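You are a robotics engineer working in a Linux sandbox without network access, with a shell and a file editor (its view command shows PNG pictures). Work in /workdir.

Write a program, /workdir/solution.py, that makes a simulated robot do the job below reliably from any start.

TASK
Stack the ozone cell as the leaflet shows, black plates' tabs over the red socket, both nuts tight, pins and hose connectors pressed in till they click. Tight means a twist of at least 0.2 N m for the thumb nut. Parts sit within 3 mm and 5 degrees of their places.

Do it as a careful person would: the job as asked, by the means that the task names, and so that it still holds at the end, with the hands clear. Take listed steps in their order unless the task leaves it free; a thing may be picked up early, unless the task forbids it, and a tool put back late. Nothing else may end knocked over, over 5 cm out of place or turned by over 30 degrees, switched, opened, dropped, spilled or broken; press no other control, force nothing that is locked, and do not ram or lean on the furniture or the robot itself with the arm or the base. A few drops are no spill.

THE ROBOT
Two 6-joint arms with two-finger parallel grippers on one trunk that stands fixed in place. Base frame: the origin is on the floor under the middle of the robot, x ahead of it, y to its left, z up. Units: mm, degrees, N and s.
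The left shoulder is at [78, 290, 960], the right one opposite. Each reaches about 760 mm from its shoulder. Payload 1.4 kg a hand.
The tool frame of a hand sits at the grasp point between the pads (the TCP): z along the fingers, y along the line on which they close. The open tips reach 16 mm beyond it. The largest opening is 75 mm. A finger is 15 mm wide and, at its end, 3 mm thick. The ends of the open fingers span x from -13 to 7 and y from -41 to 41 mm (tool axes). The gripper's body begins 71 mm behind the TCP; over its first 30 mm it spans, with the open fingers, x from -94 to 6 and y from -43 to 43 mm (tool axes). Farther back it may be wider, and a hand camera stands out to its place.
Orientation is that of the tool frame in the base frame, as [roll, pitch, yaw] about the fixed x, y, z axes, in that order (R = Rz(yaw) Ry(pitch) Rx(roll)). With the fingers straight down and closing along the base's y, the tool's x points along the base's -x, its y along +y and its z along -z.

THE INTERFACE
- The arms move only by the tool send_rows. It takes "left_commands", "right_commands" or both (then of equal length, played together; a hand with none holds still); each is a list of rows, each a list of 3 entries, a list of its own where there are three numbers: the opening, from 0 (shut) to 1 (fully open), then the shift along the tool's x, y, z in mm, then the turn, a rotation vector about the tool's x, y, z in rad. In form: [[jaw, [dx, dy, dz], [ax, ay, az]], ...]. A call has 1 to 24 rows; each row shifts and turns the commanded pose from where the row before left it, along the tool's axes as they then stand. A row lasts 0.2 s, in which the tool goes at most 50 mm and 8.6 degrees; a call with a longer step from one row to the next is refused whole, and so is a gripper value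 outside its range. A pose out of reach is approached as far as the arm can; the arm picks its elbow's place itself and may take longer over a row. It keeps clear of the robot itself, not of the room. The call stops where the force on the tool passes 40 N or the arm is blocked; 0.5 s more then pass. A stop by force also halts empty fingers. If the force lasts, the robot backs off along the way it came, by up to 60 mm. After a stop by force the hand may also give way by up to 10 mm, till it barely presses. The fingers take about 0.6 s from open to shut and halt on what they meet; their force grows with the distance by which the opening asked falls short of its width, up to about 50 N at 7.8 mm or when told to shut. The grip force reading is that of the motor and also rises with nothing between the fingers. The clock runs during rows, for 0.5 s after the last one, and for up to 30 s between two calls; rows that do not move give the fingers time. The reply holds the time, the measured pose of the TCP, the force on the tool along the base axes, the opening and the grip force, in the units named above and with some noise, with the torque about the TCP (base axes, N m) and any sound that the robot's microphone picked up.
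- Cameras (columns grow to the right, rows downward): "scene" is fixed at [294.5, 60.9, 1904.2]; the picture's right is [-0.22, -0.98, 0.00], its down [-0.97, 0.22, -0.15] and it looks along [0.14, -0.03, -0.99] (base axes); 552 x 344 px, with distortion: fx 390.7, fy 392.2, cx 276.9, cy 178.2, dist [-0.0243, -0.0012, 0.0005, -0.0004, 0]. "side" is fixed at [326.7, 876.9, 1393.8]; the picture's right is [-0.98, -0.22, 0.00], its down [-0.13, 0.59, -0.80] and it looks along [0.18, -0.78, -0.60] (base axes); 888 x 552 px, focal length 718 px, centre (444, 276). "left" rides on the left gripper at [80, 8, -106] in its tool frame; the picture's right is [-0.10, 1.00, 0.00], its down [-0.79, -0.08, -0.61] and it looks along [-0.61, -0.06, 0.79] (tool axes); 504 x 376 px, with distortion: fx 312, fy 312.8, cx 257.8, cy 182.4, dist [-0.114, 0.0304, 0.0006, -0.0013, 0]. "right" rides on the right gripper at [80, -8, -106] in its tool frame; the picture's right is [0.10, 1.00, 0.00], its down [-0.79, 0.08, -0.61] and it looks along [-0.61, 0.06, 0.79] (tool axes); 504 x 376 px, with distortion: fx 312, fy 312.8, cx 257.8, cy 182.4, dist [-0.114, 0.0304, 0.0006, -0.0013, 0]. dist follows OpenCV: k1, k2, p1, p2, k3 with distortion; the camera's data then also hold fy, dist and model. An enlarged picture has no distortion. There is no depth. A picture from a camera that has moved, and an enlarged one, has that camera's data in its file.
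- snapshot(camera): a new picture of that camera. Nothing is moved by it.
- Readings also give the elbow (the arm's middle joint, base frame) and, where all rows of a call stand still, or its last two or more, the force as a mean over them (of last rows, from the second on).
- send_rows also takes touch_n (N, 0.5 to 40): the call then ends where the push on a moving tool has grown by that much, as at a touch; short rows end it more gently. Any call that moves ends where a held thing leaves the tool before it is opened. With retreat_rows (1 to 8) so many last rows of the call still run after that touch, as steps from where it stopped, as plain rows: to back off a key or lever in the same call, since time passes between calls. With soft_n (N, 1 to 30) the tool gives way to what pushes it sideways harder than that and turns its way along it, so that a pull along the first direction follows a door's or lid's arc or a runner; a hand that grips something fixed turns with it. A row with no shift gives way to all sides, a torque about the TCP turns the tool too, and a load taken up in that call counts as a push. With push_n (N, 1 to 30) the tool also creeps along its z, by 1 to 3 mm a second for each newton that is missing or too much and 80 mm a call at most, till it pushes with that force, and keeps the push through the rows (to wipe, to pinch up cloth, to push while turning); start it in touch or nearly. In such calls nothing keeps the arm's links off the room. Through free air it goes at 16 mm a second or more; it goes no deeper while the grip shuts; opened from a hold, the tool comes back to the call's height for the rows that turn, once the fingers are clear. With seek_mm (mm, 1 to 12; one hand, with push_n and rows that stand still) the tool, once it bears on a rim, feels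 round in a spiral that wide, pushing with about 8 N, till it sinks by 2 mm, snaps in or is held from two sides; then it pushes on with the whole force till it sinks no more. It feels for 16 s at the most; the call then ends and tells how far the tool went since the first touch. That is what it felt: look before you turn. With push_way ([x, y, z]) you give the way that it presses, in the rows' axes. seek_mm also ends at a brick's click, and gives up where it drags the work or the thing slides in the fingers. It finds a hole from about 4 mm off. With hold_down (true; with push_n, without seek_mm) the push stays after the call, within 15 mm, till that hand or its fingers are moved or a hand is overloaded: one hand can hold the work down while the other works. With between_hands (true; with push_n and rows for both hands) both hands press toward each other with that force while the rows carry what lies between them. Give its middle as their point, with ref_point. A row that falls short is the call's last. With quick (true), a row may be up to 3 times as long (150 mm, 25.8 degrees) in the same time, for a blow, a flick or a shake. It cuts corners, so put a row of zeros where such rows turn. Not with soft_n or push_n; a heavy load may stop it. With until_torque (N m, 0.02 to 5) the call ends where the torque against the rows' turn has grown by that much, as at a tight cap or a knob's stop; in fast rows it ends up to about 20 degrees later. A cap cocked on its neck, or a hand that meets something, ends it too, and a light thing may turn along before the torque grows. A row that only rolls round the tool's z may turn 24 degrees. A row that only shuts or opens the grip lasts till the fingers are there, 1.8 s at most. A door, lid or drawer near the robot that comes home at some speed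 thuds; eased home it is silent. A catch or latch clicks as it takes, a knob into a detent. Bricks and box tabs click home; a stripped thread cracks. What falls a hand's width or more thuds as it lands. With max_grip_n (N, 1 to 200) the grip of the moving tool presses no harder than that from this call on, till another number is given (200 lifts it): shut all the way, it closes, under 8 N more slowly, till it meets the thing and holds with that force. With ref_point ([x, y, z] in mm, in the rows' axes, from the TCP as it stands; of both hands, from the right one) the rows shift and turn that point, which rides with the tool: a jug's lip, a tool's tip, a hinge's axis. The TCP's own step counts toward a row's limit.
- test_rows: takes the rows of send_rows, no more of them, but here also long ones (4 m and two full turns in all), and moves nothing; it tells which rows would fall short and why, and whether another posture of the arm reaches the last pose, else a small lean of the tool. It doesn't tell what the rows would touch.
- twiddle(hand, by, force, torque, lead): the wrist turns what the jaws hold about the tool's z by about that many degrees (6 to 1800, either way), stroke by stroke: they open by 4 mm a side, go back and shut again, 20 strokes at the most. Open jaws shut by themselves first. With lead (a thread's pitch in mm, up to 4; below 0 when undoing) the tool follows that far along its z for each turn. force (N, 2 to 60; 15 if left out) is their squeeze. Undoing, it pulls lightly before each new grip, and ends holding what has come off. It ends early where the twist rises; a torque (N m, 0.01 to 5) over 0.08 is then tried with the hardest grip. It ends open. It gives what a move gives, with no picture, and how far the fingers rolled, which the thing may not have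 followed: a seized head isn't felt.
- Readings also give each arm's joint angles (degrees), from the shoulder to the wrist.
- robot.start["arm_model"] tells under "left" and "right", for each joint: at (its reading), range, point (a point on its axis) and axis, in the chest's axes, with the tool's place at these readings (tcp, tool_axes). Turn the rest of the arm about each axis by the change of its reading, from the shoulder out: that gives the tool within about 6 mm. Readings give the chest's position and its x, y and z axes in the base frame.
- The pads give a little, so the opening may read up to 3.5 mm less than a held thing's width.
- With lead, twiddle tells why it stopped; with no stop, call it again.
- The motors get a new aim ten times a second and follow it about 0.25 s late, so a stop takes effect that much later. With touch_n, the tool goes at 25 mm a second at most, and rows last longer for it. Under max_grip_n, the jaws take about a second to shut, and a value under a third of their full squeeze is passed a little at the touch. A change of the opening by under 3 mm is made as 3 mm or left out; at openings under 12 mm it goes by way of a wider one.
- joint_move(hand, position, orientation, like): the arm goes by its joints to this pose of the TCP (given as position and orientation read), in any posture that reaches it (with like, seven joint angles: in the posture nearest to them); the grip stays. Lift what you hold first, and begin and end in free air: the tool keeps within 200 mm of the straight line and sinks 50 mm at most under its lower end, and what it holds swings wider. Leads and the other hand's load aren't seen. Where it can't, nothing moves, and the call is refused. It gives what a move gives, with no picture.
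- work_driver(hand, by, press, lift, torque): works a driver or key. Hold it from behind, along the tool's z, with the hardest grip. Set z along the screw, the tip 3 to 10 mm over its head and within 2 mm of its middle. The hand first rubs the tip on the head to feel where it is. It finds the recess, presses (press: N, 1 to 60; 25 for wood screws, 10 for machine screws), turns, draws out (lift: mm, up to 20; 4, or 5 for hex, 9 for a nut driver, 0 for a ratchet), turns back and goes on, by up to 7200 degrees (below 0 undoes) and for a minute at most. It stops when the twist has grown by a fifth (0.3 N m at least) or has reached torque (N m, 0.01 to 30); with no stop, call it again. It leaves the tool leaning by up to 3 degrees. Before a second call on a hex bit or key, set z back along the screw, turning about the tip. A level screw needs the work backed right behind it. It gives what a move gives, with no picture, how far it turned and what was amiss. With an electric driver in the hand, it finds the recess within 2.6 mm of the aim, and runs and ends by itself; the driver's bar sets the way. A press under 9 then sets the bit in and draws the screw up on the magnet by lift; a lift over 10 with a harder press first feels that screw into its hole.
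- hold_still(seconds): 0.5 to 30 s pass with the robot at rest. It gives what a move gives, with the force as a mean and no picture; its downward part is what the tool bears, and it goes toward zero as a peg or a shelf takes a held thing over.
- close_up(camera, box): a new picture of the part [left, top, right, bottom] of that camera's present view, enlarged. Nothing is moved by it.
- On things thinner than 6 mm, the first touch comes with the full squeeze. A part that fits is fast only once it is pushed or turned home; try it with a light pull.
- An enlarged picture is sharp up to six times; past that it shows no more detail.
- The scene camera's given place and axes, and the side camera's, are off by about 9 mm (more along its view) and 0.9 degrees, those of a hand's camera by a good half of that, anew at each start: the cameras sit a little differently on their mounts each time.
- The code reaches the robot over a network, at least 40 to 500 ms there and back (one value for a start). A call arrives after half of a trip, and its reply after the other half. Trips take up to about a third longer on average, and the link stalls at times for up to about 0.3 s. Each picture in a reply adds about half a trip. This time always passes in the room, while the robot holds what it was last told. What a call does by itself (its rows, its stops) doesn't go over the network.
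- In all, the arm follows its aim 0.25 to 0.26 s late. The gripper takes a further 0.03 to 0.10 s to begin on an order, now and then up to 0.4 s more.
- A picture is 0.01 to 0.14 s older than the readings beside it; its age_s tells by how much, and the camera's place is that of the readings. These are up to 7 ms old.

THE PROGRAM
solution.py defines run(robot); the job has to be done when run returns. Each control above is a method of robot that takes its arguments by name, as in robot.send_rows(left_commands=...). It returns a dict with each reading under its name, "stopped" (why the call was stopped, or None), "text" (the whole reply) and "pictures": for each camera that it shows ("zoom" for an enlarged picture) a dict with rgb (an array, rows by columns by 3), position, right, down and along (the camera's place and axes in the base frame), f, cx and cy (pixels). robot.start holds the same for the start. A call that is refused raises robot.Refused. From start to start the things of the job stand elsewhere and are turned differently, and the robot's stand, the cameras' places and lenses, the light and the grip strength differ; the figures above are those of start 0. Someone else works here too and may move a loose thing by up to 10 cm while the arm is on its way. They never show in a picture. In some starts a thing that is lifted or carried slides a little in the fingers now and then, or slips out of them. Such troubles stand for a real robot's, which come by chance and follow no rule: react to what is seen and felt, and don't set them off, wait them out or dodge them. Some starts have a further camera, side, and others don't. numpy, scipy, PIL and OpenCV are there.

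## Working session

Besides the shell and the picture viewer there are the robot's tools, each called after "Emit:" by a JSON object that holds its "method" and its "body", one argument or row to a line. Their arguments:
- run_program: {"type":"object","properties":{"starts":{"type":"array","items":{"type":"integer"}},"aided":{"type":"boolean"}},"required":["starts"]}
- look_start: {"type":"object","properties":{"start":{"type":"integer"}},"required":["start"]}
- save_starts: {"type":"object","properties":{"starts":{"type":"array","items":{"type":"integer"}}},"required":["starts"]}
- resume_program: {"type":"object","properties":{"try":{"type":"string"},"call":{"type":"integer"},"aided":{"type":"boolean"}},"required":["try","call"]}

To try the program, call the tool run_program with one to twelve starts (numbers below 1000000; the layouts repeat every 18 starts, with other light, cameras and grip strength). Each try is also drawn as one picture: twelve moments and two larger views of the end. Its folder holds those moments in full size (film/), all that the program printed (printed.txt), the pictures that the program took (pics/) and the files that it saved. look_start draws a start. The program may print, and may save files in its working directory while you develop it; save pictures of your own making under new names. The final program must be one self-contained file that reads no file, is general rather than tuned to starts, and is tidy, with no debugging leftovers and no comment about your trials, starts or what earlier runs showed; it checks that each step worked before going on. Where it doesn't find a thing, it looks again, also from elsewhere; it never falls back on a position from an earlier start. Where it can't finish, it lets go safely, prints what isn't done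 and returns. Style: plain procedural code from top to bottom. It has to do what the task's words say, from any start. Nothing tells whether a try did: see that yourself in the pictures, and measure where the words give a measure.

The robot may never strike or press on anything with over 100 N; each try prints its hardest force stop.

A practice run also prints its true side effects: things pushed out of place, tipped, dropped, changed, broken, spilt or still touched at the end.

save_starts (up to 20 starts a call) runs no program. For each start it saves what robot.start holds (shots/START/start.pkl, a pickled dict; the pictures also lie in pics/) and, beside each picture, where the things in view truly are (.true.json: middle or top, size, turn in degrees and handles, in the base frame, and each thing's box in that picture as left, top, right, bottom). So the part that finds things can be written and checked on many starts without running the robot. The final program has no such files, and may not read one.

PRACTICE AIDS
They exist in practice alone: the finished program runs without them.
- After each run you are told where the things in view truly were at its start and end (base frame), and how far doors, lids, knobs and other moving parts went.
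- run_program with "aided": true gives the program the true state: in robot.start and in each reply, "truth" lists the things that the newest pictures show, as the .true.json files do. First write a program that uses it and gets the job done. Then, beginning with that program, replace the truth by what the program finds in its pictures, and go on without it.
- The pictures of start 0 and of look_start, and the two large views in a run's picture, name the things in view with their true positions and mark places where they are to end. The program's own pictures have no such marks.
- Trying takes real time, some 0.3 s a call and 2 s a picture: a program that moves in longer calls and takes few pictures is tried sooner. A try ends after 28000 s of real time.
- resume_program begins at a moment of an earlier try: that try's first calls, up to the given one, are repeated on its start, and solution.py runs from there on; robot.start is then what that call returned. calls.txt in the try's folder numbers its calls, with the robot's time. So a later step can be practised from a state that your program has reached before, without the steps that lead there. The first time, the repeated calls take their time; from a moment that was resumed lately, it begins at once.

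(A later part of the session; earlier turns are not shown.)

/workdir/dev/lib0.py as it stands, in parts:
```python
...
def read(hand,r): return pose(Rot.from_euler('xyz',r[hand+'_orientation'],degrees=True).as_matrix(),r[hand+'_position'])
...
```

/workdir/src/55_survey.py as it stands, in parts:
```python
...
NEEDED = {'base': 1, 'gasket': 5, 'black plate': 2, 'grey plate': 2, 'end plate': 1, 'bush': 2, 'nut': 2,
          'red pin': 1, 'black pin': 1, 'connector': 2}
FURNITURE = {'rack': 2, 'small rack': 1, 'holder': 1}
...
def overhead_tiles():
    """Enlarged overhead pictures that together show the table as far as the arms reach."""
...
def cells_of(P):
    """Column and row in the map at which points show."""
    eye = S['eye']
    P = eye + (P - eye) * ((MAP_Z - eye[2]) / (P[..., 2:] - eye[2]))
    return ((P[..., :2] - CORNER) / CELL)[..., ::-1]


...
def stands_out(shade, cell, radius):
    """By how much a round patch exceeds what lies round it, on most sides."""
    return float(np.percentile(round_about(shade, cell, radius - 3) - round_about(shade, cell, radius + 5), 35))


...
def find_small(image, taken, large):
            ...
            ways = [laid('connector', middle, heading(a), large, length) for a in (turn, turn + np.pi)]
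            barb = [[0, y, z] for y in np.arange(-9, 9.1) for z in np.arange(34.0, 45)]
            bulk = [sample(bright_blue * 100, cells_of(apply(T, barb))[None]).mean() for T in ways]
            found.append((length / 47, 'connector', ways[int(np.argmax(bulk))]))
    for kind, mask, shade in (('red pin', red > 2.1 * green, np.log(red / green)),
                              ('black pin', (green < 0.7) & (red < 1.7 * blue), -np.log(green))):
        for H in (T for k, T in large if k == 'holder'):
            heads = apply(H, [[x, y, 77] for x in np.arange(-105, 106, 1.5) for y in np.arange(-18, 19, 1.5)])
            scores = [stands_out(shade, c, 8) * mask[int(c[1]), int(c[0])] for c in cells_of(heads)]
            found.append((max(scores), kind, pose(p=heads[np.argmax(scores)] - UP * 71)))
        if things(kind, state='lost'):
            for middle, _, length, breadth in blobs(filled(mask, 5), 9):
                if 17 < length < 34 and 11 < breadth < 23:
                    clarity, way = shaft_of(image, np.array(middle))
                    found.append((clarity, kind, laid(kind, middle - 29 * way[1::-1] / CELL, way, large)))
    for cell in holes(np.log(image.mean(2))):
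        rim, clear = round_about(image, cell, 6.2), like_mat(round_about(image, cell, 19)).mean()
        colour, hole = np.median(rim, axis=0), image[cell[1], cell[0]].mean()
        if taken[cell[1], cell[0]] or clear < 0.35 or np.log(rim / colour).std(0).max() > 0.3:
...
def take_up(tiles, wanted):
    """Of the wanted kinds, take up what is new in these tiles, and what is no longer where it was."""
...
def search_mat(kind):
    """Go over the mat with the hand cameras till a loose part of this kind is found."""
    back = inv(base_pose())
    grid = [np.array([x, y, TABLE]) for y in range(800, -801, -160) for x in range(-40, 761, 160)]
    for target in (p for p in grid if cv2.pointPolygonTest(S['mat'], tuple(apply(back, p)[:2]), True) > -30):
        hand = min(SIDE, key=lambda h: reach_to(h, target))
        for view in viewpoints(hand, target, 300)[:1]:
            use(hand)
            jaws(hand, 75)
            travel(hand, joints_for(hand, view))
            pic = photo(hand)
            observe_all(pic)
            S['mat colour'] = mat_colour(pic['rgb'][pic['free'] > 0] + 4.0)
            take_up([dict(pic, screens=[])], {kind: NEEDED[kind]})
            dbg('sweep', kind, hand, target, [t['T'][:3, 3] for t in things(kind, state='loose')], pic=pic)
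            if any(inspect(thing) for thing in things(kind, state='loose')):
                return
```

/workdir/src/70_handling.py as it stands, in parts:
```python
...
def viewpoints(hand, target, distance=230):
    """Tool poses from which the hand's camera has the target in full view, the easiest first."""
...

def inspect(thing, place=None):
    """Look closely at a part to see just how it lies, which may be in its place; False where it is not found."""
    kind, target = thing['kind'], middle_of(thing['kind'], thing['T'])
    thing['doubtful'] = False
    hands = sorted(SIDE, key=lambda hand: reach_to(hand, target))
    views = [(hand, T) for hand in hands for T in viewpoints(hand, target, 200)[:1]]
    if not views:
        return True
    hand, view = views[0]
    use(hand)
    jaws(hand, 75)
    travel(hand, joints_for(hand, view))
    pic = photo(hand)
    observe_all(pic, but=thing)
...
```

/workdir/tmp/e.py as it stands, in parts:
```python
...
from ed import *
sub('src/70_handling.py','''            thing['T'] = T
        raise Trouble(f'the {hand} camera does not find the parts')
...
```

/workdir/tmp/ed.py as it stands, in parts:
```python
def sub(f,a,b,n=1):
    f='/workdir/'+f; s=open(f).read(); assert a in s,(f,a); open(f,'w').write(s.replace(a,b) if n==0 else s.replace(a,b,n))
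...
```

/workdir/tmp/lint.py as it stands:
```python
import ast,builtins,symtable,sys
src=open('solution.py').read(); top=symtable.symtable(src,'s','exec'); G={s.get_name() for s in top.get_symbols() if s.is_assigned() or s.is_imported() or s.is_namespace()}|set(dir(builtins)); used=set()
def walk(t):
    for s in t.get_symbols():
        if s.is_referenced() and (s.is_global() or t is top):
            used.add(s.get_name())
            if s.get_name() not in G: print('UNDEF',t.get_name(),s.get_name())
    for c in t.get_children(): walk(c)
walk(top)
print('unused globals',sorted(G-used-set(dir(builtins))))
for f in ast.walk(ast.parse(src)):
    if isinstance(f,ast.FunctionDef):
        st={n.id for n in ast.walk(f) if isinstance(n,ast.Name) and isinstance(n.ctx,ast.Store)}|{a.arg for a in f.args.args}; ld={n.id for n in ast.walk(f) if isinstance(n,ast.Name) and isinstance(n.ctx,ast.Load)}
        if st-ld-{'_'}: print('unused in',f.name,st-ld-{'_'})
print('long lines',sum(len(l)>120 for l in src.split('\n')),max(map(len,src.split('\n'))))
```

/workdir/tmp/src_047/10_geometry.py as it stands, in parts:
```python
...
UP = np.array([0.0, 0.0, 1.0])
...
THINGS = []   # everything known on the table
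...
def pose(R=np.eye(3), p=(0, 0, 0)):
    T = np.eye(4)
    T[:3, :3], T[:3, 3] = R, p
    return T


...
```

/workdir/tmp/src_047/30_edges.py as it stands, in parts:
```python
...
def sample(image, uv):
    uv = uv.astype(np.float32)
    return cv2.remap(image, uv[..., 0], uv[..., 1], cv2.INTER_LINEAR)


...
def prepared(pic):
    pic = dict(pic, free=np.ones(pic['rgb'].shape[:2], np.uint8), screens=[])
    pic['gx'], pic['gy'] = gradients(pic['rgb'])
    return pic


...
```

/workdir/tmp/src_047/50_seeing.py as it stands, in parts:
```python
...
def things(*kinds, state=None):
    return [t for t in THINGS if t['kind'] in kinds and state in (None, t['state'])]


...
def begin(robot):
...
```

```bash
cd /workdir; python3 - <<'E'
import sys; sys.path.insert(0,'tmp')
from ed import *
sub('src/55_survey.py',"""            scores = [stands_out(shade, c, 8) * mask[int(c[1]), int(c[0])] for c in cells_of(heads)]
            found.append((max(scores), kind, pose(p=heads[np.argmax(scores)] - UP * 71)))
""","""            coloured = sample(mask.astype(np.float32), np.floor(cells_of(heads))[None])[0]
            scores = coloured * [stands_out(shade, c, 8) for c in cells_of(heads)]
            found.append((scores.max(), kind, pose(p=heads[scores.argmax()] - UP * 71)))
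""")
sub('src/55_survey.py',"if any(inspect(thing) for thing in things(kind, state='loose')):","if any(inspect(thing, distances=(200, 300)) for thing in things(kind, state='loose')):")
sub('src/70_handling.py',"def inspect(thing, place=None):","def inspect(thing, place=None, distances=(200,)):")
sub('src/70_handling.py',"views = [(hand, T) for hand in hands for T in viewpoints(hand, target, 200)[:1]]","views = [(hand, T) for distance in distances for hand in hands for T in viewpoints(hand, target, distance)[:1]]")
E
cat dev/l1.py | head -30; ls dev; ls runs/050_start109 | head -20; cat build.sh
```

```text
exec(open('/workdir/dev/L.py').read())
import json,types
RUN='/workdir/runs/047_start108/pics/'
def load(n):
    f=glob.glob(RUN+'%03d_*.json'%n)[0]
    return prepared(dict({k:np.array(v) if isinstance(v,list) else v for k,v in json.load(open(f)).items()},rgb=np.ascontiguousarray(cv2.imread(f[:-5]+'.png')[:,:,::-1])))
def dbg(*a,**k): pass
st=pickle.load(open('/workdir/shots/108/start.pkl','rb')); begin(types.SimpleNamespace(start=st))
given=inv(reading('left'))@given_pose(st['pictures']['left'])
Q=[load(n) for n in (10,11,12,13,14)]; call_camera=lambda *a,**k:Q.pop(0)
take_up(overhead_tiles(),dict(NEEDED,**FURNITURE))
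print([(t['kind'],t['T'][:3,3].round()) for t in THINGS if t['kind'] in FLAT+('base',)])
tiles=[]; found=[]
for n in (21,26,31,36):
    p=load(n); T=given_pose(p)@inv(given); reading=lambda h:T; call_camera=lambda *a,**k:p
    pic=photo('left'); ok=bool(found) or get_bearings(pic); f1=D.get('fit')
    new=[t['kind'] for t in observe_all(pic)] if ok else []; found+=new
    print(n,ok,f1,new,deg(offsets('left')).round(1),shift_of('left').round(1))
    pic['screens']=[]; back=inv(camera_of(pic)[0]); tiles.append(draw(pic,[(t['shape'],back@t['T'],(0,255,0)) for t in things('base',*FLAT)],0.9))
cv2.imwrite('tmp/a.png',np.hstack(tiles))
L.py
P.py
b1.py
b2.py
body.py
c1.py
c2.py
c3.py
c4.py
c5.py
c6.py
debug.py
dims.py
e10.py
e11.py
e12.py
e13.py
e14.py
e2.py
e3.py
e4.py
f1.py
g1.py
h1.py
h2.py
i1.py
j1.py
j2.py
k1.py
kin.py
l1.py
l2.py
l3.py
lib0.py
m1.py
m2.py
m3.py
meas.py
n1.py
n10.py
n2.py
n3.py
n4.py
n5.py
n6.py
n7.py
n8.py
n9.py
nlib.py
o1.py
o2.py
o3.py
o4.py
o5.py
o6.py
o7.py
o8.py
q1.py
q2.py
q3.py
q4.py
s1.py
sv.py
t1.py
t10.py
t11.py
t12.py
t13.py
t2.py
t3.py
t4.py
t5.py
t6.py
t7.py
t8.py
v1.py
v10.py
v2.py
v3.py
v4.py
v5.py
v6.py
v7.py
v8.py
v9.py
vis0.py
calls.txt
ck_exc.pkl
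ck_start.pkl
film
film.png
joints.pkl
log.txt
p020.jpg
p020.pkl
p024.jpg
p024.pkl
p029.jpg
p029.pkl
p033.jpg
p033.pkl
p040.jpg
p040.pkl
p044.jpg
p044.pkl
pics
#!/bin/bash
# ./build.sh            -> final program
# ./build.sh dev/x.py   -> library + debugging hooks + test main
cd /workdir
if [ -z "$1" ]; then python3 - <<'P'
import glob
import re
text='\n\n'.join(open(f).read().strip('\n')+'\n' for f in sorted(glob.glob('src/*.py')))
open('solution.py','w').write(re.sub(r'(?m)^ *dbg\w*\(.*\n','',text))
P
else (for f in src/*.py; do cat $f; echo; echo; done; cat dev/debug.py; for f in "$@"; do cat $f; done) > solution.py; fi
python3 -m py_compile solution.py
```

```bash
cd /workdir; cat dev/L.py | head -20; cat > dev/l4.py <<'E'
exec(open('/workdir/dev/L.py').read())
import json,types,sys,os
s=int(sys.argv[1]); RUN='/workdir/runs/047_start%d/pics/'%s
def load(f):
    return prepared(dict({k:np.array(v) if isinstance(v,list) else v for k,v in json.load(open(f)).items()},rgb=np.ascontiguousarray(cv2.imread(f[:-5]+'.png')[:,:,::-1])))
def dbg(*a,**k): pass
st=pickle.load(open('/workdir/shots/108/start.pkl','rb')); begin(types.SimpleNamespace(start=st))
fs=[f for f in sorted(glob.glob(RUN+'*.json')) if 'true' not in f]
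k=[i for i,f in enumerate(fs) if 'zoom' in f][0]
Q=[load(f) for f in fs[k-1:k+7]]; call_camera=lambda *a,**k:Q.pop(0)
take_up(overhead_tiles(),dict(NEEDED,**FURNITURE))
print(s,{k:len(things(k))-n for k,n in dict(NEEDED,**FURNITURE).items() if len(things(k))!=n},[(t['kind'],t['T'][:3,3].round()) for t in THINGS if 'pin' in t['kind']])
E
for s in 108 109 110 111; do python3 dev/l4.py $s & done; wait; ls runs/047_start109/pics | head -30 | tr '\n' ' '
```

```text
import glob
for _f in sorted(glob.glob('/workdir/src/*.py'))+['/workdir/dev/debug.py']: exec(compile(open(_f).read(),_f,'exec'))
111 {} [('red pin', array([ 519., -385.,  746.])), ('black pin', array([ 564., -373.,  746.]))]
110 {} [('red pin', array([ 452., -403.,  746.])), ('black pin', array([ 496., -390.,  746.]))]
108 {} [('red pin', array([ 448., -389.,  746.])), ('black pin', array([ 492., -366.,  746.]))]
000_left.json 000_left.png 000_right.json 000_right.png 000_scene.json 000_scene.png 000_side.json 000_side.png 010_scene.json 010_scene.png 011_zoom.json 011_zoom.png 012_zoom.json 012_zoom.png 013_zoom.json 013_zoom.png 014_zoom.json 014_zoom.png 015_zoom.json 015_zoom.png 016_zoom.json 016_zoom.png 017_zoom.json 017_zoom.png 018_zoom.json 018_zoom.png 024_left.json 024_left.png 029_left.json 029_left.png Traceback (most recent call last):
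  File "/workdir/dev/l4.py", line 11, in <module>
    take_up(overhead_tiles(),dict(NEEDED,**FURNITURE))
            ~~~~~~~~~~~~~~^^
  File "/workdir/src/55_survey.py", line 51, in overhead_tiles
    return [call_camera('close_up', camera='scene', box=[int(v) for v in np.r_[c, np.minimum(c + size, whole)]])
            ~~~~~~~~~~~^^^^^^^^^^^^^^^^^^^^^^^^^^^^^^^^^^^^^^^^^^^^^^^^^^^^^^^^^^^^^^^^^^^^^^^^^^^^^^^^^^^^^^^^^
  File "/workdir/dev/l4.py", line 10, in <lambda>
    Q=[load(f) for f in fs[k-1:k+7]]; call_camera=lambda *a,**k:Q.pop(0)
                                                                ~~~~~^^^
IndexError: pop from empty list
```

```bash
cd /workdir; ./build.sh; python3 tmp/lint.py; grep -c dbg solution.py; wc -l solution.py; cp solution.py tmp/sol_051.py; rm -rf tmp/src_051; cp -r src tmp/src_051
```

```text
unused globals ['run']
long lines 0 120
0
2789 solution.py
```

Emit:
{"method": "run_program", "body": {
  "starts": [116,120,121,122,123,124,125,126,127,128,129,130]
}}

```text
start 116: the program ran to its end; ended at 2711 s after 1151 calls; force stops 0; side effects: none; picture: runs/051_start116/film.png
truly, at the start (base frame, mm): cell gasket middle [309.0, 365.0, 759.0], turned -89.0 degrees; anode plate middle [474.0, 385.0, 758.0], turned -89.0 degrees; cell gasket middle [392.0, 367.0, 759.0], turned -89.0 degrees; cathode plate middle [557.0, 386.0, 758.0], turned -89.0 degrees; cell gasket middle [279.0, -182.0, 759.0], turned -93.0 degrees; anode plate middle [529.0, -177.0, 758.0], turned -93.0 degrees; cell gasket middle [362.0, -186.0, 759.0], turned -93.0 degrees; cathode plate middle [446.0, -173.0, 758.0], turned -93.0 degrees; cell gasket middle [588.0, 16.0, 759.0], turned -93.0 degrees; end plate middle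 [594.0, 186.0, 749.0], turned -84.0 degrees; spacer bush middle [328.0, 503.0, 745.0], turned -144.0 degrees; spacer bush middle [274.0, 104.0, 745.0], turned 89.0 degrees; thumb nut middle [331.0, 90.0, 748.0], turned -108.0 degrees; hose connector middle [548.0, -385.0, 748.0], turned 174.0 degrees; red terminal pin middle [433.0, -315.0, 787.0], turned 178.0 degrees; thumb nut middle [367.0, -12.0, 748.0], turned 16.0 degrees
truly, at the end (base frame, mm): cell gasket middle [451.0, 89.0, 784.0], turned 90.0 degrees; anode plate middle [451.0, 106.0, 773.0], turned -90.0 degrees; cell gasket middle [451.0, 89.0, 770.0], turned 90.0 degrees; cathode plate middle [449.0, 73.0, 794.0], turned 90.0 degrees; cell gasket middle [450.0, 89.0, 791.0], turned -91.0 degrees; anode plate middle [450.0, 108.0, 787.0], turned -90.0 degrees; cell gasket middle [451.0, 89.0, 777.0], turned -90.0 degrees; cathode plate middle [451.0, 74.0, 780.0], turned 90.0 degrees; cell gasket middle [450.0, 90.0, 798.0], turned -90.0 degrees; end plate middle [450.0, 89.0, 809.0], turned -89.0 degrees; spacer bush middle [450.0, 152.0, 817.0], turned -161.0 degrees; spacer bush middle [450.0, 28.0, 817.0], turned 77.0 degrees; thumb nut middle [450.0, 28.0, 830.0], turned -21.0 degrees; hose connector middle [450.0, 109.0, 827.0], turned 168.0 degrees; red terminal pin middle [450.0, 188.0, 795.0], turned -96.0 degrees; thumb nut middle [450.0, 152.0, 830.0], turned 129.0 degrees
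Trying again: no connector can be reached
Trying again: no connector can be reached
Trying again: no connector can be reached
Trying again: no connector can be reached

start 120: the program ran to its end; ended at 2372 s after 1060 calls; force stops 0; side effects: none; picture: runs/051_start120/film.png
truly, at the start (base frame, mm): cell gasket middle [369.0, 422.0, 759.0], turned -93.0 degrees; anode plate middle [535.0, 431.0, 758.0], turned -93.0 degrees; cell gasket middle [452.0, 418.0, 759.0], turned -93.0 degrees; cathode plate middle [618.0, 426.0, 758.0], turned -93.0 degrees; cell gasket middle [404.0, -167.0, 759.0], turned -101.0 degrees; anode plate middle [652.0, -197.0, 758.0], turned -101.0 degrees; cell gasket middle [486.0, -183.0, 759.0], turned -101.0 degrees; cathode plate middle [570.0, -182.0, 758.0], turned -101.0 degrees; cell gasket middle [606.0, 23.0, 759.0], turned -95.0 degrees; end plate middle [669.0, 191.0, 749.0], turned -91.0 degrees; spacer bush middle [387.0, 160.0, 745.0], turned 160.0 degrees; spacer bush middle [343.0, 207.0, 745.0], turned -124.0 degrees; thumb nut middle [382.0, 85.0, 748.0], turned -52.0 degrees; hose connector middle [356.0, -334.0, 748.0], turned 103.0 degrees; red terminal pin middle [492.0, -328.0, 787.0], turned 179.0 degrees; thumb nut middle [317.0, -60.0, 748.0], turned -169.0 degrees
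truly, at the end (base frame, mm): cell gasket middle [500.0, 91.0, 784.0], turned 90.0 degrees; anode plate middle [500.0, 107.0, 773.0], turned -90.0 degrees; cell gasket middle [501.0, 90.0, 770.0], turned 90.0 degrees; cathode plate middle [500.0, 73.0, 794.0], turned 90.0 degrees; cell gasket middle [500.0, 90.0, 791.0], turned -90.0 degrees; anode plate middle [501.0, 107.0, 787.0], turned -90.0 degrees; cell gasket middle [500.0, 91.0, 777.0], turned -90.0 degrees; cathode plate middle [500.0, 72.0, 780.0], turned 90.0 degrees; cell gasket middle [499.0, 91.0, 798.0], turned -90.0 degrees; end plate middle [500.0, 91.0, 809.0], turned -90.0 degrees; spacer bush middle [500.0, 28.0, 817.0], turned -52.0 degrees; spacer bush middle [499.0, 152.0, 817.0], turned -34.0 degrees; thumb nut middle [500.0, 28.0, 830.0], turned 168.0 degrees; hose connector middle [500.0, 71.0, 827.0], turned -89.0 degrees; red terminal pin middle [500.0, 188.0, 795.0], turned -76.0 degrees; thumb nut middle [500.0, 152.0, 830.0], turned -167.0 degrees
Trying again: the nut is not where it was
Trying again: the fingers do not get down beside the connector

start 121: the program ran to its end; ended at 4603 s after 1822 calls; force stops 0; side effects: cell pin black on the floor; picture: runs/051_start121/film.png
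truly, at the start (base frame, mm): cell gasket middle [342.0, 422.0, 759.0], turned -87.0 degrees; anode plate middle [507.0, 448.0, 758.0], turned -87.0 degrees; cell gasket middle [425.0, 427.0, 759.0], turned -87.0 degrees; cathode plate middle [590.0, 452.0, 758.0], turned -87.0 degrees; cell gasket middle [361.0, -117.0, 759.0], turned -94.0 degrees; anode plate middle [611.0, -117.0, 758.0], turned -94.0 degrees; cell gasket middle [444.0, -123.0, 759.0], turned -94.0 degrees; cathode plate middle [528.0, -112.0, 758.0], turned -94.0 degrees; cell gasket middle [613.0, 60.0, 759.0], turned -87.0 degrees; end plate middle [653.0, 227.0, 749.0], turned -90.0 degrees; spacer bush middle [485.0, 316.0, 745.0], turned 99.0 degrees; spacer bush middle [447.0, 318.0, 745.0], turned -123.0 degrees; thumb nut middle [382.0, 58.0, 748.0], turned 173.0 degrees; hose connector middle [576.0, -92.0, 764.0], turned -107.0 degrees; red terminal pin middle [521.0, -275.0, 787.0], turned -180.0 degrees; thumb nut middle [682.0, -24.0, 748.0], turned 95.0 degrees
truly, at the end (base frame, mm): cell gasket middle [499.0, 140.0, 784.0], turned 90.0 degrees; anode plate middle [500.0, 157.0, 787.0], turned -90.0 degrees; cell gasket middle [500.0, 140.0, 770.0], turned 90.0 degrees; cathode plate middle [499.0, 123.0, 781.0], turned 90.0 degrees; cell gasket middle [500.0, 139.0, 791.0], turned -90.0 degrees; anode plate middle [500.0, 156.0, 774.0], turned -90.0 degrees; cell gasket middle [500.0, 140.0, 777.0], turned -90.0 degrees; cathode plate middle [499.0, 122.0, 794.0], turned 90.0 degrees; cell gasket middle [500.0, 140.0, 798.0], turned -90.0 degrees; end plate middle [500.0, 140.0, 809.0], turned -90.0 degrees; spacer bush middle [500.0, 201.0, 817.0], turned -98.0 degrees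; spacer bush middle [500.0, 77.0, 817.0], turned 27.0 degrees; thumb nut middle [500.0, 202.0, 830.0], turned 87.0 degrees; hose connector middle [376.0, 140.0, 748.0], turned 30.0 degrees; red terminal pin middle [500.0, 238.0, 795.0], turned 75.0 degrees; thumb nut middle [500.0, 78.0, 830.0], turned -147.0 degrees
Trying again: no nut can be reached
Trying again: no nut can be reached
Trying again: the pin does not find its socket
Trying again: a pose is out of reach
Clearing the right hand again: a pose is out of reach
Clearing the right hand again: a pose is out of reach
Clearing the right hand again: a pose is out of reach
Trying again: no black pin can be reached
Clearing the right hand again: a pose is out of reach
Clearing the right hand again: a pose is out of reach
Clearing the right hand again: a pose is out of reach
Trying again: no black pin can be reached
Clearing the right hand again: a pose is out of reach
Clearing the right hand again: a pose is out of reach
Clearing the right hand again: a pose is out of reach
Trying again: no black pin can be reached
Clearing the right hand again: a pose is out of reach
Clearing the right hand again: a pose is out of reach
Clearing the right hand again: a pose is out of reach
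Trying again: no black pin can be reached
Clearing the right hand again: a pose is out of reach
Clearing the right hand again: a pose is out of reach
Clearing the right hand again: a pose is out of reach
Trying again: no black pin can be reached
Stopped: too many mishaps in a row. Not done: black pin, connector, connector
The right hand is not clear: a pose is out of reach

start 122: the program ran to its end; ended at 2683 s after 1129 calls; force stops 0; side effects: none; picture: runs/051_start122/film.png
truly, at the start (base frame, mm): cell gasket middle [375.0, 358.0, 759.0], turned -91.0 degrees; anode plate middle [541.0, 372.0, 758.0], turned -91.0 degrees; cell gasket middle [458.0, 357.0, 759.0], turned -91.0 degrees; cathode plate middle [624.0, 371.0, 758.0], turned -91.0 degrees; cell gasket middle [350.0, -212.0, 759.0], turned -96.0 degrees; anode plate middle [600.0, -221.0, 758.0], turned -96.0 degrees; cell gasket middle [433.0, -220.0, 759.0], turned -96.0 degrees; cathode plate middle [517.0, -212.0, 758.0], turned -96.0 degrees; cell gasket middle [646.0, 3.0, 759.0], turned -68.0 degrees; end plate middle [645.0, 183.0, 749.0], turned -113.0 degrees; spacer bush middle [401.0, 138.0, 745.0], turned 103.0 degrees; spacer bush middle [483.0, 231.0, 745.0], turned -168.0 degrees; thumb nut middle [326.0, 50.0, 748.0], turned -121.0 degrees; hose connector middle [621.0, -398.0, 748.0], turned 148.0 degrees; red terminal pin middle [467.0, -398.0, 787.0], turned 172.0 degrees; thumb nut middle [350.0, 196.0, 748.0], turned -108.0 degrees
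truly, at the end (base frame, mm): cell gasket middle [501.0, 41.0, 784.0], turned 90.0 degrees; anode plate middle [500.0, 58.0, 774.0], turned -90.0 degrees; cell gasket middle [501.0, 39.0, 770.0], turned 90.0 degrees; cathode plate middle [500.0, 24.0, 794.0], turned 90.0 degrees; cell gasket middle [500.0, 39.0, 791.0], turned -90.0 degrees; anode plate middle [499.0, 57.0, 787.0], turned -90.0 degrees; cell gasket middle [501.0, 41.0, 777.0], turned -90.0 degrees; cathode plate middle [500.0, 24.0, 780.0], turned 90.0 degrees; cell gasket middle [500.0, 40.0, 798.0], turned -90.0 degrees; end plate middle [499.0, 40.0, 809.0], turned -90.0 degrees; spacer bush middle [500.0, 102.0, 817.0], turned 73.0 degrees; spacer bush middle [499.0, -22.0, 817.0], turned -109.0 degrees; thumb nut middle [500.0, 102.0, 830.0], turned 19.0 degrees; hose connector middle [500.0, 60.0, 827.0], turned -153.0 degrees; red terminal pin middle [500.0, 138.0, 795.0], turned 150.0 degrees; thumb nut middle [500.0, -22.0, 830.0], turned -107.0 degrees
Trying again: the pin does not find its socket

start 123: the program ran to its end; ended at 3729 s after 1500 calls; force stops 0; side effects: none; picture: runs/051_start123/film.png
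truly, at the start (base frame, mm): cell gasket middle [413.0, 400.0, 759.0], turned -75.0 degrees; anode plate middle [569.0, 459.0, 758.0], turned -75.0 degrees; cell gasket middle [493.0, 421.0, 759.0], turned -75.0 degrees; cathode plate middle [649.0, 480.0, 758.0], turned -75.0 degrees; cell gasket middle [372.0, -138.0, 759.0], turned -92.0 degrees; anode plate middle [622.0, -130.0, 758.0], turned -92.0 degrees; cell gasket middle [455.0, -141.0, 759.0], turned -92.0 degrees; cathode plate middle [539.0, -127.0, 758.0], turned -92.0 degrees; cell gasket middle [621.0, 59.0, 759.0], turned -90.0 degrees; end plate middle [612.0, 228.0, 749.0], turned -91.0 degrees; spacer bush middle [356.0, 56.0, 745.0], turned -16.0 degrees; spacer bush middle [374.0, 150.0, 745.0], turned 149.0 degrees; thumb nut middle [403.0, 65.0, 748.0], turned 53.0 degrees; hose connector middle [577.0, -147.0, 763.0], turned -72.0 degrees; red terminal pin middle [594.0, -282.0, 787.0], turned -165.0 degrees; thumb nut middle [417.0, 128.0, 748.0], turned -49.0 degrees
truly, at the end (base frame, mm): cell gasket middle [500.0, 140.0, 777.0], turned 90.0 degrees; anode plate middle [500.0, 158.0, 774.0], turned -90.0 degrees; cell gasket middle [500.0, 140.0, 770.0], turned 90.0 degrees; cathode plate middle [500.0, 122.0, 794.0], turned 91.0 degrees; cell gasket middle [499.0, 141.0, 784.0], turned -90.0 degrees; anode plate middle [500.0, 158.0, 787.0], turned -90.0 degrees; cell gasket middle [500.0, 141.0, 791.0], turned -90.0 degrees; cathode plate middle [499.0, 124.0, 780.0], turned 90.0 degrees; cell gasket middle [500.0, 140.0, 798.0], turned -90.0 degrees; end plate middle [499.0, 140.0, 809.0], turned -90.0 degrees; spacer bush middle [499.0, 202.0, 817.0], turned -15.0 degrees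; spacer bush middle [500.0, 78.0, 817.0], turned 90.0 degrees; thumb nut middle [500.0, 202.0, 830.0], turned 29.0 degrees; hose connector middle [499.0, 160.0, 828.0], turned -55.0 degrees; red terminal pin middle [500.0, 238.0, 795.0], turned 123.0 degrees; thumb nut middle [500.0, 78.0, 830.0], turned -137.0 degrees
Trying again: the pin does not find its socket
Trying again: the red pin is not where it was
Trying again: the connector does not go into its place

start 124: the program ran to its end; ended at 2297 s after 1010 calls; force stops 0; side effects: none; picture: runs/051_start124/film.png
truly, at the start (base frame, mm): cell gasket middle [381.0, 536.0, 759.0], turned -99.0 degrees; anode plate middle [548.0, 526.0, 758.0], turned -99.0 degrees; cell gasket middle [463.0, 523.0, 759.0], turned -99.0 degrees; cathode plate middle [630.0, 513.0, 758.0], turned -99.0 degrees; cell gasket middle [345.0, -85.0, 759.0], turned -92.0 degrees; anode plate middle [594.0, -77.0, 758.0], turned -92.0 degrees; cell gasket middle [428.0, -88.0, 759.0], turned -92.0 degrees; cathode plate middle [511.0, -74.0, 758.0], turned -92.0 degrees; cell gasket middle [565.0, 135.0, 759.0], turned -82.0 degrees; end plate middle [554.0, 310.0, 749.0], turned -94.0 degrees; spacer bush middle [618.0, 348.0, 745.0], turned -69.0 degrees; spacer bush middle [350.0, 326.0, 745.0], turned 38.0 degrees; thumb nut middle [289.0, 61.0, 748.0], turned 100.0 degrees; hose connector middle [275.0, 110.0, 748.0], turned -87.0 degrees; red terminal pin middle [458.0, -224.0, 787.0], turned -175.0 degrees; thumb nut middle [293.0, 137.0, 748.0], turned -82.0 degrees
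truly, at the end (base frame, mm): cell gasket middle [449.0, 190.0, 784.0], turned 90.0 degrees; anode plate middle [450.0, 207.0, 773.0], turned -90.0 degrees; cell gasket middle [451.0, 190.0, 770.0], turned -90.0 degrees; cathode plate middle [449.0, 174.0, 794.0], turned 90.0 degrees; cell gasket middle [450.0, 189.0, 791.0], turned 90.0 degrees; anode plate middle [450.0, 206.0, 787.0], turned -90.0 degrees; cell gasket middle [449.0, 190.0, 777.0], turned 90.0 degrees; cathode plate middle [449.0, 174.0, 780.0], turned 90.0 degrees; cell gasket middle [450.0, 191.0, 798.0], turned -90.0 degrees; end plate middle [449.0, 190.0, 809.0], turned -90.0 degrees; spacer bush middle [450.0, 128.0, 817.0], turned -71.0 degrees; spacer bush middle [449.0, 252.0, 817.0], turned 22.0 degrees; thumb nut middle [450.0, 128.0, 830.0], turned -23.0 degrees; hose connector middle [449.0, 210.0, 827.0], turned -78.0 degrees; red terminal pin middle [450.0, 288.0, 795.0], turned -114.0 degrees; thumb nut middle [450.0, 252.0, 830.0], turned 178.0 degrees
Trying again: the connector does not show in the fingers

start 125: the program ran to its end; ended at 2518 s after 1092 calls; force stops 0; side effects: none; picture: runs/051_start125/film.png
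truly, at the start (base frame, mm): cell gasket middle [367.0, 292.0, 759.0], turned -81.0 degrees; anode plate middle [529.0, 333.0, 758.0], turned -81.0 degrees; cell gasket middle [449.0, 304.0, 759.0], turned -81.0 degrees; cathode plate middle [611.0, 346.0, 758.0], turned -81.0 degrees; cell gasket middle [397.0, -217.0, 759.0], turned -99.0 degrees; anode plate middle [646.0, -240.0, 758.0], turned -99.0 degrees; cell gasket middle [479.0, -230.0, 759.0], turned -99.0 degrees; cathode plate middle [564.0, -227.0, 758.0], turned -99.0 degrees; cell gasket middle [666.0, -40.0, 759.0], turned -93.0 degrees; end plate middle [619.0, 135.0, 749.0], turned 93.0 degrees; spacer bush middle [392.0, 89.0, 745.0], turned 52.0 degrees; spacer bush middle [300.0, 94.0, 745.0], turned 169.0 degrees; thumb nut middle [327.0, 19.0, 748.0], turned -167.0 degrees; hose connector middle [315.0, -374.0, 748.0], turned -156.0 degrees; red terminal pin middle [527.0, -397.0, 787.0], turned 180.0 degrees; thumb nut middle [524.0, 196.0, 748.0], turned 86.0 degrees
truly, at the end (base frame, mm): cell gasket middle [500.0, 39.0, 784.0], turned 90.0 degrees; anode plate middle [501.0, 56.0, 774.0], turned -90.0 degrees; cell gasket middle [501.0, 39.0, 770.0], turned 90.0 degrees; cathode plate middle [501.0, 22.0, 794.0], turned 90.0 degrees; cell gasket middle [499.0, 41.0, 791.0], turned -90.0 degrees; anode plate middle [500.0, 58.0, 787.0], turned -90.0 degrees; cell gasket middle [500.0, 41.0, 777.0], turned -90.0 degrees; cathode plate middle [500.0, 24.0, 780.0], turned 90.0 degrees; cell gasket middle [499.0, 40.0, 798.0], turned -90.0 degrees; end plate middle [500.0, 40.0, 809.0], turned 90.0 degrees; spacer bush middle [500.0, -22.0, 817.0], turned 20.0 degrees; spacer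 bush middle [500.0, 101.0, 817.0], turned -147.0 degrees; thumb nut middle [500.0, 102.0, 830.0], turned -140.0 degrees; hose connector middle [499.0, 20.0, 827.0], turned 149.0 degrees; red terminal pin middle [500.0, 138.0, 795.0], turned -136.0 degrees; thumb nut middle [500.0, -22.0, 830.0], turned 87.0 degrees

start 126: the program ran to its end; ended at 2877 s after 1196 calls; force stops 0; side effects: none; picture: runs/051_start126/film.png
truly, at the start (base frame, mm): cell gasket middle [444.0, 368.0, 759.0], turned -89.0 degrees; anode plate middle [610.0, 387.0, 758.0], turned -89.0 degrees; cell gasket middle [527.0, 369.0, 759.0], turned -89.0 degrees; cathode plate middle [693.0, 388.0, 758.0], turned -89.0 degrees; cell gasket middle [400.0, -180.0, 759.0], turned -90.0 degrees; anode plate middle [649.0, -163.0, 758.0], turned -90.0 degrees; cell gasket middle [483.0, -180.0, 759.0], turned -90.0 degrees; cathode plate middle [566.0, -163.0, 758.0], turned -90.0 degrees; cell gasket middle [717.0, 22.0, 759.0], turned -90.0 degrees; end plate middle [667.0, 190.0, 749.0], turned 94.0 degrees; spacer bush middle [481.0, -63.0, 745.0], turned 43.0 degrees; spacer bush middle [380.0, 376.0, 745.0], turned -109.0 degrees; thumb nut middle [440.0, -18.0, 748.0], turned 90.0 degrees; hose connector middle [364.0, -434.0, 748.0], turned -147.0 degrees; red terminal pin middle [471.0, -353.0, 787.0], turned -158.0 degrees; thumb nut middle [413.0, 33.0, 748.0], turned 88.0 degrees
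truly, at the end (base frame, mm): cell gasket middle [550.0, 90.0, 784.0], turned 90.0 degrees; anode plate middle [550.0, 108.0, 774.0], turned -90.0 degrees; cell gasket middle [551.0, 89.0, 770.0], turned 90.0 degrees; cathode plate middle [549.0, 73.0, 794.0], turned 90.0 degrees; cell gasket middle [551.0, 90.0, 791.0], turned -90.0 degrees; anode plate middle [551.0, 108.0, 787.0], turned -90.0 degrees; cell gasket middle [550.0, 91.0, 777.0], turned -90.0 degrees; cathode plate middle [551.0, 74.0, 780.0], turned 90.0 degrees; cell gasket middle [550.0, 90.0, 798.0], turned -90.0 degrees; end plate middle [550.0, 90.0, 809.0], turned 90.0 degrees; spacer bush middle [550.0, 28.0, 817.0], turned 13.0 degrees; spacer bush middle [549.0, 151.0, 817.0], turned -157.0 degrees; thumb nut middle [550.0, 152.0, 830.0], turned 30.0 degrees; hose connector middle [550.0, 110.0, 827.0], turned -168.0 degrees; red terminal pin middle [550.0, 188.0, 795.0], turned 149.0 degrees; thumb nut middle [550.0, 28.0, 830.0], turned -43.0 degrees
Trying again: the pin does not find its socket

start 127: the program ran to its end; ended at 2574 s after 972 calls; force stops 0; side effects: none; picture: runs/051_start127/film.png
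truly, at the start (base frame, mm): cell gasket middle [73.0, 570.0, 759.0], turned -43.0 degrees; anode plate middle [175.0, 702.0, 758.0], turned -43.0 degrees; cell gasket middle [130.0, 631.0, 759.0], turned -43.0 degrees; cathode plate middle [232.0, 763.0, 758.0], turned -43.0 degrees; cell gasket middle [469.0, 103.0, 759.0], turned -45.0 degrees; anode plate middle [632.0, 292.0, 758.0], turned -45.0 degrees; cell gasket middle [527.0, 162.0, 759.0], turned -45.0 degrees; cathode plate middle [574.0, 233.0, 758.0], turned -45.0 degrees; cell gasket middle [507.0, 428.0, 759.0], turned -49.0 degrees; end plate middle [380.0, 576.0, 749.0], turned -32.0 degrees; spacer bush middle [401.0, 212.0, 745.0], turned -82.0 degrees; spacer bush middle [196.0, 487.0, 745.0], turned 144.0 degrees; thumb nut middle [225.0, 369.0, 748.0], turned -77.0 degrees; hose connector middle [641.0, 230.0, 756.0], turned 124.0 degrees; red terminal pin middle [687.0, 117.0, 787.0], turned -134.0 degrees; thumb nut middle [282.0, 339.0, 748.0], turned -20.0 degrees
truly, at the end (base frame, mm): cell gasket middle [361.0, 417.0, 798.0], turned 135.0 degrees; anode plate middle [349.0, 430.0, 787.0], turned -45.0 degrees; cell gasket middle [361.0, 418.0, 770.0], turned 135.0 degrees; cathode plate middle [374.0, 405.0, 780.0], turned 135.0 degrees; cell gasket middle [360.0, 417.0, 784.0], turned -45.0 degrees; anode plate middle [349.0, 431.0, 774.0], turned -45.0 degrees; cell gasket middle [360.0, 416.0, 777.0], turned -45.0 degrees; cathode plate middle [372.0, 405.0, 794.0], turned 135.0 degrees; cell gasket middle [360.0, 417.0, 791.0], turned -45.0 degrees; end plate middle [361.0, 417.0, 809.0], turned 135.0 degrees; spacer bush middle [316.0, 461.0, 817.0], turned -51.0 degrees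; spacer bush middle [404.0, 373.0, 817.0], turned 39.0 degrees; thumb nut middle [404.0, 373.0, 830.0], turned -118.0 degrees; hose connector middle [347.0, 431.0, 827.0], turned -150.0 degrees; red terminal pin middle [291.0, 487.0, 795.0], turned -136.0 degrees; thumb nut middle [317.0, 461.0, 830.0], turned 33.0 degrees

start 128: the program ran to its end; ended at 2624 s after 1107 calls; force stops 0; side effects: none; picture: runs/051_start128/film.png
truly, at the start (base frame, mm): cell gasket middle [410.0, 327.0, 759.0], turned -79.0 degrees; anode plate middle [570.0, 375.0, 758.0], turned -79.0 degrees; cell gasket middle [492.0, 342.0, 759.0], turned -79.0 degrees; cathode plate middle [651.0, 390.0, 758.0], turned -79.0 degrees; cell gasket middle [364.0, -254.0, 759.0], turned -86.0 degrees; anode plate middle [611.0, -221.0, 758.0], turned -86.0 degrees; cell gasket middle [446.0, -248.0, 759.0], turned -86.0 degrees; cathode plate middle [528.0, -226.0, 758.0], turned -86.0 degrees; cell gasket middle [617.0, -37.0, 759.0], turned -107.0 degrees; end plate middle [653.0, 147.0, 749.0], turned -67.0 degrees; spacer bush middle [327.0, 110.0, 745.0], turned 61.0 degrees; spacer bush middle [382.0, 106.0, 745.0], turned -33.0 degrees; thumb nut middle [392.0, 183.0, 748.0], turned 23.0 degrees; hose connector middle [454.0, -468.0, 748.0], turned -17.0 degrees; red terminal pin middle [463.0, -402.0, 787.0], turned -175.0 degrees; thumb nut middle [345.0, 21.0, 748.0], turned 44.0 degrees
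truly, at the end (base frame, mm): cell gasket middle [501.0, 40.0, 784.0], turned 90.0 degrees; anode plate middle [501.0, 58.0, 774.0], turned -90.0 degrees; cell gasket middle [500.0, 40.0, 770.0], turned 90.0 degrees; cathode plate middle [501.0, 23.0, 794.0], turned 90.0 degrees; cell gasket middle [501.0, 40.0, 791.0], turned -90.0 degrees; anode plate middle [500.0, 56.0, 787.0], turned -90.0 degrees; cell gasket middle [501.0, 41.0, 777.0], turned 90.0 degrees; cathode plate middle [500.0, 24.0, 780.0], turned 90.0 degrees; cell gasket middle [499.0, 41.0, 798.0], turned -90.0 degrees; end plate middle [501.0, 40.0, 809.0], turned -90.0 degrees; spacer bush middle [500.0, 101.0, 817.0], turned 135.0 degrees; spacer bush middle [500.0, -22.0, 817.0], turned 89.0 degrees; thumb nut middle [500.0, -22.0, 830.0], turned -60.0 degrees; hose connector middle [501.0, 20.0, 827.0], turned -134.0 degrees; red terminal pin middle [500.0, 138.0, 795.0], turned -116.0 degrees; thumb nut middle [500.0, 102.0, 830.0], turned -162.0 degrees
Trying again: the right arm was stopped: stopped in row 4 (right hand): the held thing left the tool; the commanded pose is now the measured one

start 129: the program ran to its end; ended at 2572 s after 1048 calls; force stops 0; side effects: none; picture: runs/051_start129/film.png
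truly, at the start (base frame, mm): cell gasket middle [423.0, 344.0, 759.0], turned -83.0 degrees; anode plate middle [586.0, 381.0, 758.0], turned -83.0 degrees; cell gasket middle [506.0, 354.0, 759.0], turned -83.0 degrees; cathode plate middle [668.0, 391.0, 758.0], turned -83.0 degrees; cell gasket middle [360.0, -225.0, 759.0], turned -93.0 degrees; anode plate middle [609.0, -222.0, 758.0], turned -93.0 degrees; cell gasket middle [442.0, -230.0, 759.0], turned -93.0 degrees; cathode plate middle [526.0, -217.0, 758.0], turned -93.0 degrees; cell gasket middle [649.0, -41.0, 759.0], turned -84.0 degrees; end plate middle [646.0, 152.0, 749.0], turned -101.0 degrees; spacer bush middle [311.0, -60.0, 745.0], turned -103.0 degrees; spacer bush middle [528.0, 245.0, 745.0], turned -51.0 degrees; thumb nut middle [408.0, 181.0, 748.0], turned 127.0 degrees; hose connector middle [514.0, -432.0, 748.0], turned 176.0 degrees; red terminal pin middle [500.0, -375.0, 787.0], turned 180.0 degrees; thumb nut middle [305.0, 55.0, 748.0], turned -125.0 degrees
truly, at the end (base frame, mm): anode plate middle [500.0, 58.0, 774.0], turned -90.0 degrees; cell gasket middle [501.0, 39.0, 770.0], turned 90.0 degrees; cathode plate middle [501.0, 22.0, 794.0], turned 90.0 degrees; cell gasket middle [500.0, 41.0, 791.0], turned -90.0 degrees; anode plate middle [501.0, 58.0, 787.0], turned -90.0 degrees; cell gasket middle [501.0, 41.0, 777.0], turned -90.0 degrees; cathode plate middle [501.0, 23.0, 780.0], turned 90.0 degrees; cell gasket middle [499.0, 41.0, 798.0], turned -90.0 degrees; end plate middle [500.0, 40.0, 809.0], turned -90.0 degrees; spacer bush middle [499.0, -21.0, 817.0], turned -178.0 degrees; spacer bush middle [499.0, 101.0, 817.0], turned 112.0 degrees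; thumb nut middle [500.0, -22.0, 830.0], turned 114.0 degrees; hose connector middle [500.0, 60.0, 827.0], turned -146.0 degrees; red terminal pin middle [500.0, 138.0, 795.0], turned -26.0 degrees; thumb nut middle [500.0, 102.0, 830.0], turned 78.0 degrees; hose connector middle [500.0, 20.0, 827.0], turned 23.0 degrees

start 130: the program ran to its end; ended at 2421 s after 974 calls; force stops 0; side effects: none; picture: runs/051_start130/film.png
truly, at the start (base frame, mm): cell gasket middle [331.0, 463.0, 759.0], turned -96.0 degrees; anode plate middle [498.0, 463.0, 758.0], turned -96.0 degrees; cell gasket middle [414.0, 455.0, 759.0], turned -96.0 degrees; cathode plate middle [580.0, 455.0, 758.0], turned -96.0 degrees; cell gasket middle [290.0, -145.0, 759.0], turned -87.0 degrees; anode plate middle [538.0, -117.0, 758.0], turned -87.0 degrees; cell gasket middle [373.0, -141.0, 759.0], turned -87.0 degrees; cathode plate middle [455.0, -120.0, 758.0], turned -87.0 degrees; cell gasket middle [599.0, 72.0, 759.0], turned -92.0 degrees; end plate middle [610.0, 254.0, 749.0], turned -69.0 degrees; spacer bush middle [353.0, -16.0, 745.0], turned 19.0 degrees; spacer bush middle [392.0, 295.0, 745.0], turned 89.0 degrees; thumb nut middle [283.0, 110.0, 748.0], turned -84.0 degrees; hose connector middle [250.0, 2.0, 748.0], turned 168.0 degrees; red terminal pin middle [428.0, -310.0, 787.0], turned 158.0 degrees; thumb nut middle [276.0, 215.0, 748.0], turned -101.0 degrees
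truly, at the end (base frame, mm): cell gasket middle [450.0, 139.0, 784.0], turned 90.0 degrees; anode plate middle [449.0, 157.0, 774.0], turned -90.0 degrees; cell gasket middle [449.0, 141.0, 770.0], turned 90.0 degrees; cathode plate middle [450.0, 122.0, 794.0], turned 90.0 degrees; cell gasket middle [450.0, 139.0, 791.0], turned -91.0 degrees; anode plate middle [450.0, 157.0, 787.0], turned -91.0 degrees; cell gasket middle [451.0, 141.0, 777.0], turned -90.0 degrees; cathode plate middle [451.0, 122.0, 780.0], turned 90.0 degrees; cell gasket middle [451.0, 139.0, 798.0], turned -90.0 degrees; end plate middle [451.0, 140.0, 809.0], turned -90.0 degrees; spacer bush middle [449.0, 202.0, 817.0], turned 10.0 degrees; spacer bush middle [450.0, 78.0, 817.0], turned -46.0 degrees; thumb nut middle [450.0, 202.0, 830.0], turned -101.0 degrees; hose connector middle [450.0, 120.0, 827.0], turned 119.0 degrees; red terminal pin middle [450.0, 238.0, 795.0], turned 167.0 degrees; thumb nut middle [450.0, 78.0, 830.0], turned 135.0 degrees
```

```bash
cd /workdir; cat tmp/ends.py; python3 tmp/ends.py 051; grep -n "out of reach" -B30 -A6 src/40_motion.py | head -120
```

```text
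# film's last view round the cell, for each try of a batch; the cell's place by layout
import glob,sys,cv2,json,re,numpy as np
B={0:(550,90),1:(361,417),2:(500,40),3:(500,40),4:(450,140),5:(550,-10),6:(500,40),7:(500,40),8:(450,90),9:(500,40),10:(500,140),11:(450,140)}
tiles=[]
for run in sorted(glob.glob(f'runs/{sys.argv[1]}_start*')):
    s=int(run.split('start')[1])
    if len(sys.argv)>2 and str(s) not in sys.argv[2:]: continue
    im=cv2.imread(sorted(glob.glob(run+'/film/*.png'))[-1]); j=json.load(open(run+'/pics/000_scene.json'))
    d=np.r_[B.get(s%18,(500,60)),790]-np.array(j['position']); k=640/552
    x,y=[int(k*(j['f']*(d@j[a])/(d@j['along'])+j[c])) for a,c in (('right','cx'),('down','cy'))]
    x=min(max(x-78,0),640-156); y=min(max(y-60,0),400-120)
    t=cv2.resize(im[y:y+120,x:x+156],None,fx=3,fy=3,interpolation=cv2.INTER_CUBIC); cv2.putText(t,run[9:],(5,20),0,.7,(0,255,255),2); tiles.append(t)
n=min(4,len(tiles))
while len(tiles)%n: tiles.append(tiles[0]*0)
cv2.imwrite('tmp/a.png',np.vstack([np.hstack(tiles[i:i+n]) for i in range(0,len(tiles),n)]))
29-
30-
31-def reading(hand):
32-    return pose_from(S['reply'][hand + '_position'], S['reply'][hand + '_orientation'])
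33-
34-
35-def read_joints(hand):
36-    q = inverse(hand, reading(hand))
37-    if np.isnan(q).any():
38-        a, s = rad(S['reply'][hand + '_joint angles']), SIDE[hand]
39-        q = np.array([-s * a[0], a[1], a[3], a[4], -s * (a[5] - np.pi / 2), -s * a[6]])
40-    return q
41-
42-
43-def offsets(hand):
44-    """How far the joints truly stand from their readings."""
45-    x = S['x'][ARM[hand]['slot']:][:12]
46-    return x[:6] + x[6:]
47-
48-
49-def shift_of(hand):
50-    """How far the shoulder truly stands from its given place."""
51-    return S['x'][ARM[hand]['slot'] + 12:][:3]
52-
53-
54-def true_pose(hand, q):
55-    return shifted(forward(hand, q + offsets(hand)), shift_of(hand))
56-
57-
58-def true_joints(hand, T):
59:    """The readings at which the tool truly has this pose, or these poses; NaN where out of reach."""
60-    return inverse(hand, pose(p=-shift_of(hand)) @ T) - offsets(hand)
61-
62-
63-def tool(hand):
64-    """Where the tool truly is."""
65-    return true_pose(hand, read_joints(hand))
66-
67-
68-def aim(hand):
69-    """Where the tool is truly meant to be."""
70-    return true_pose(hand, ARM[hand]['q'])
71-
72-
73-def joints_for(hand, T):
74-    q = true_joints(hand, T)
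75-    if not ((q > JOINT_LOW) & (q < JOINT_HIGH)).all():
76:        raise Trouble('a pose is out of reach')
77-    return q
78-
79-
80-def width(hand):
81-    return S['reply'][hand + '_grip_width']
82-
```

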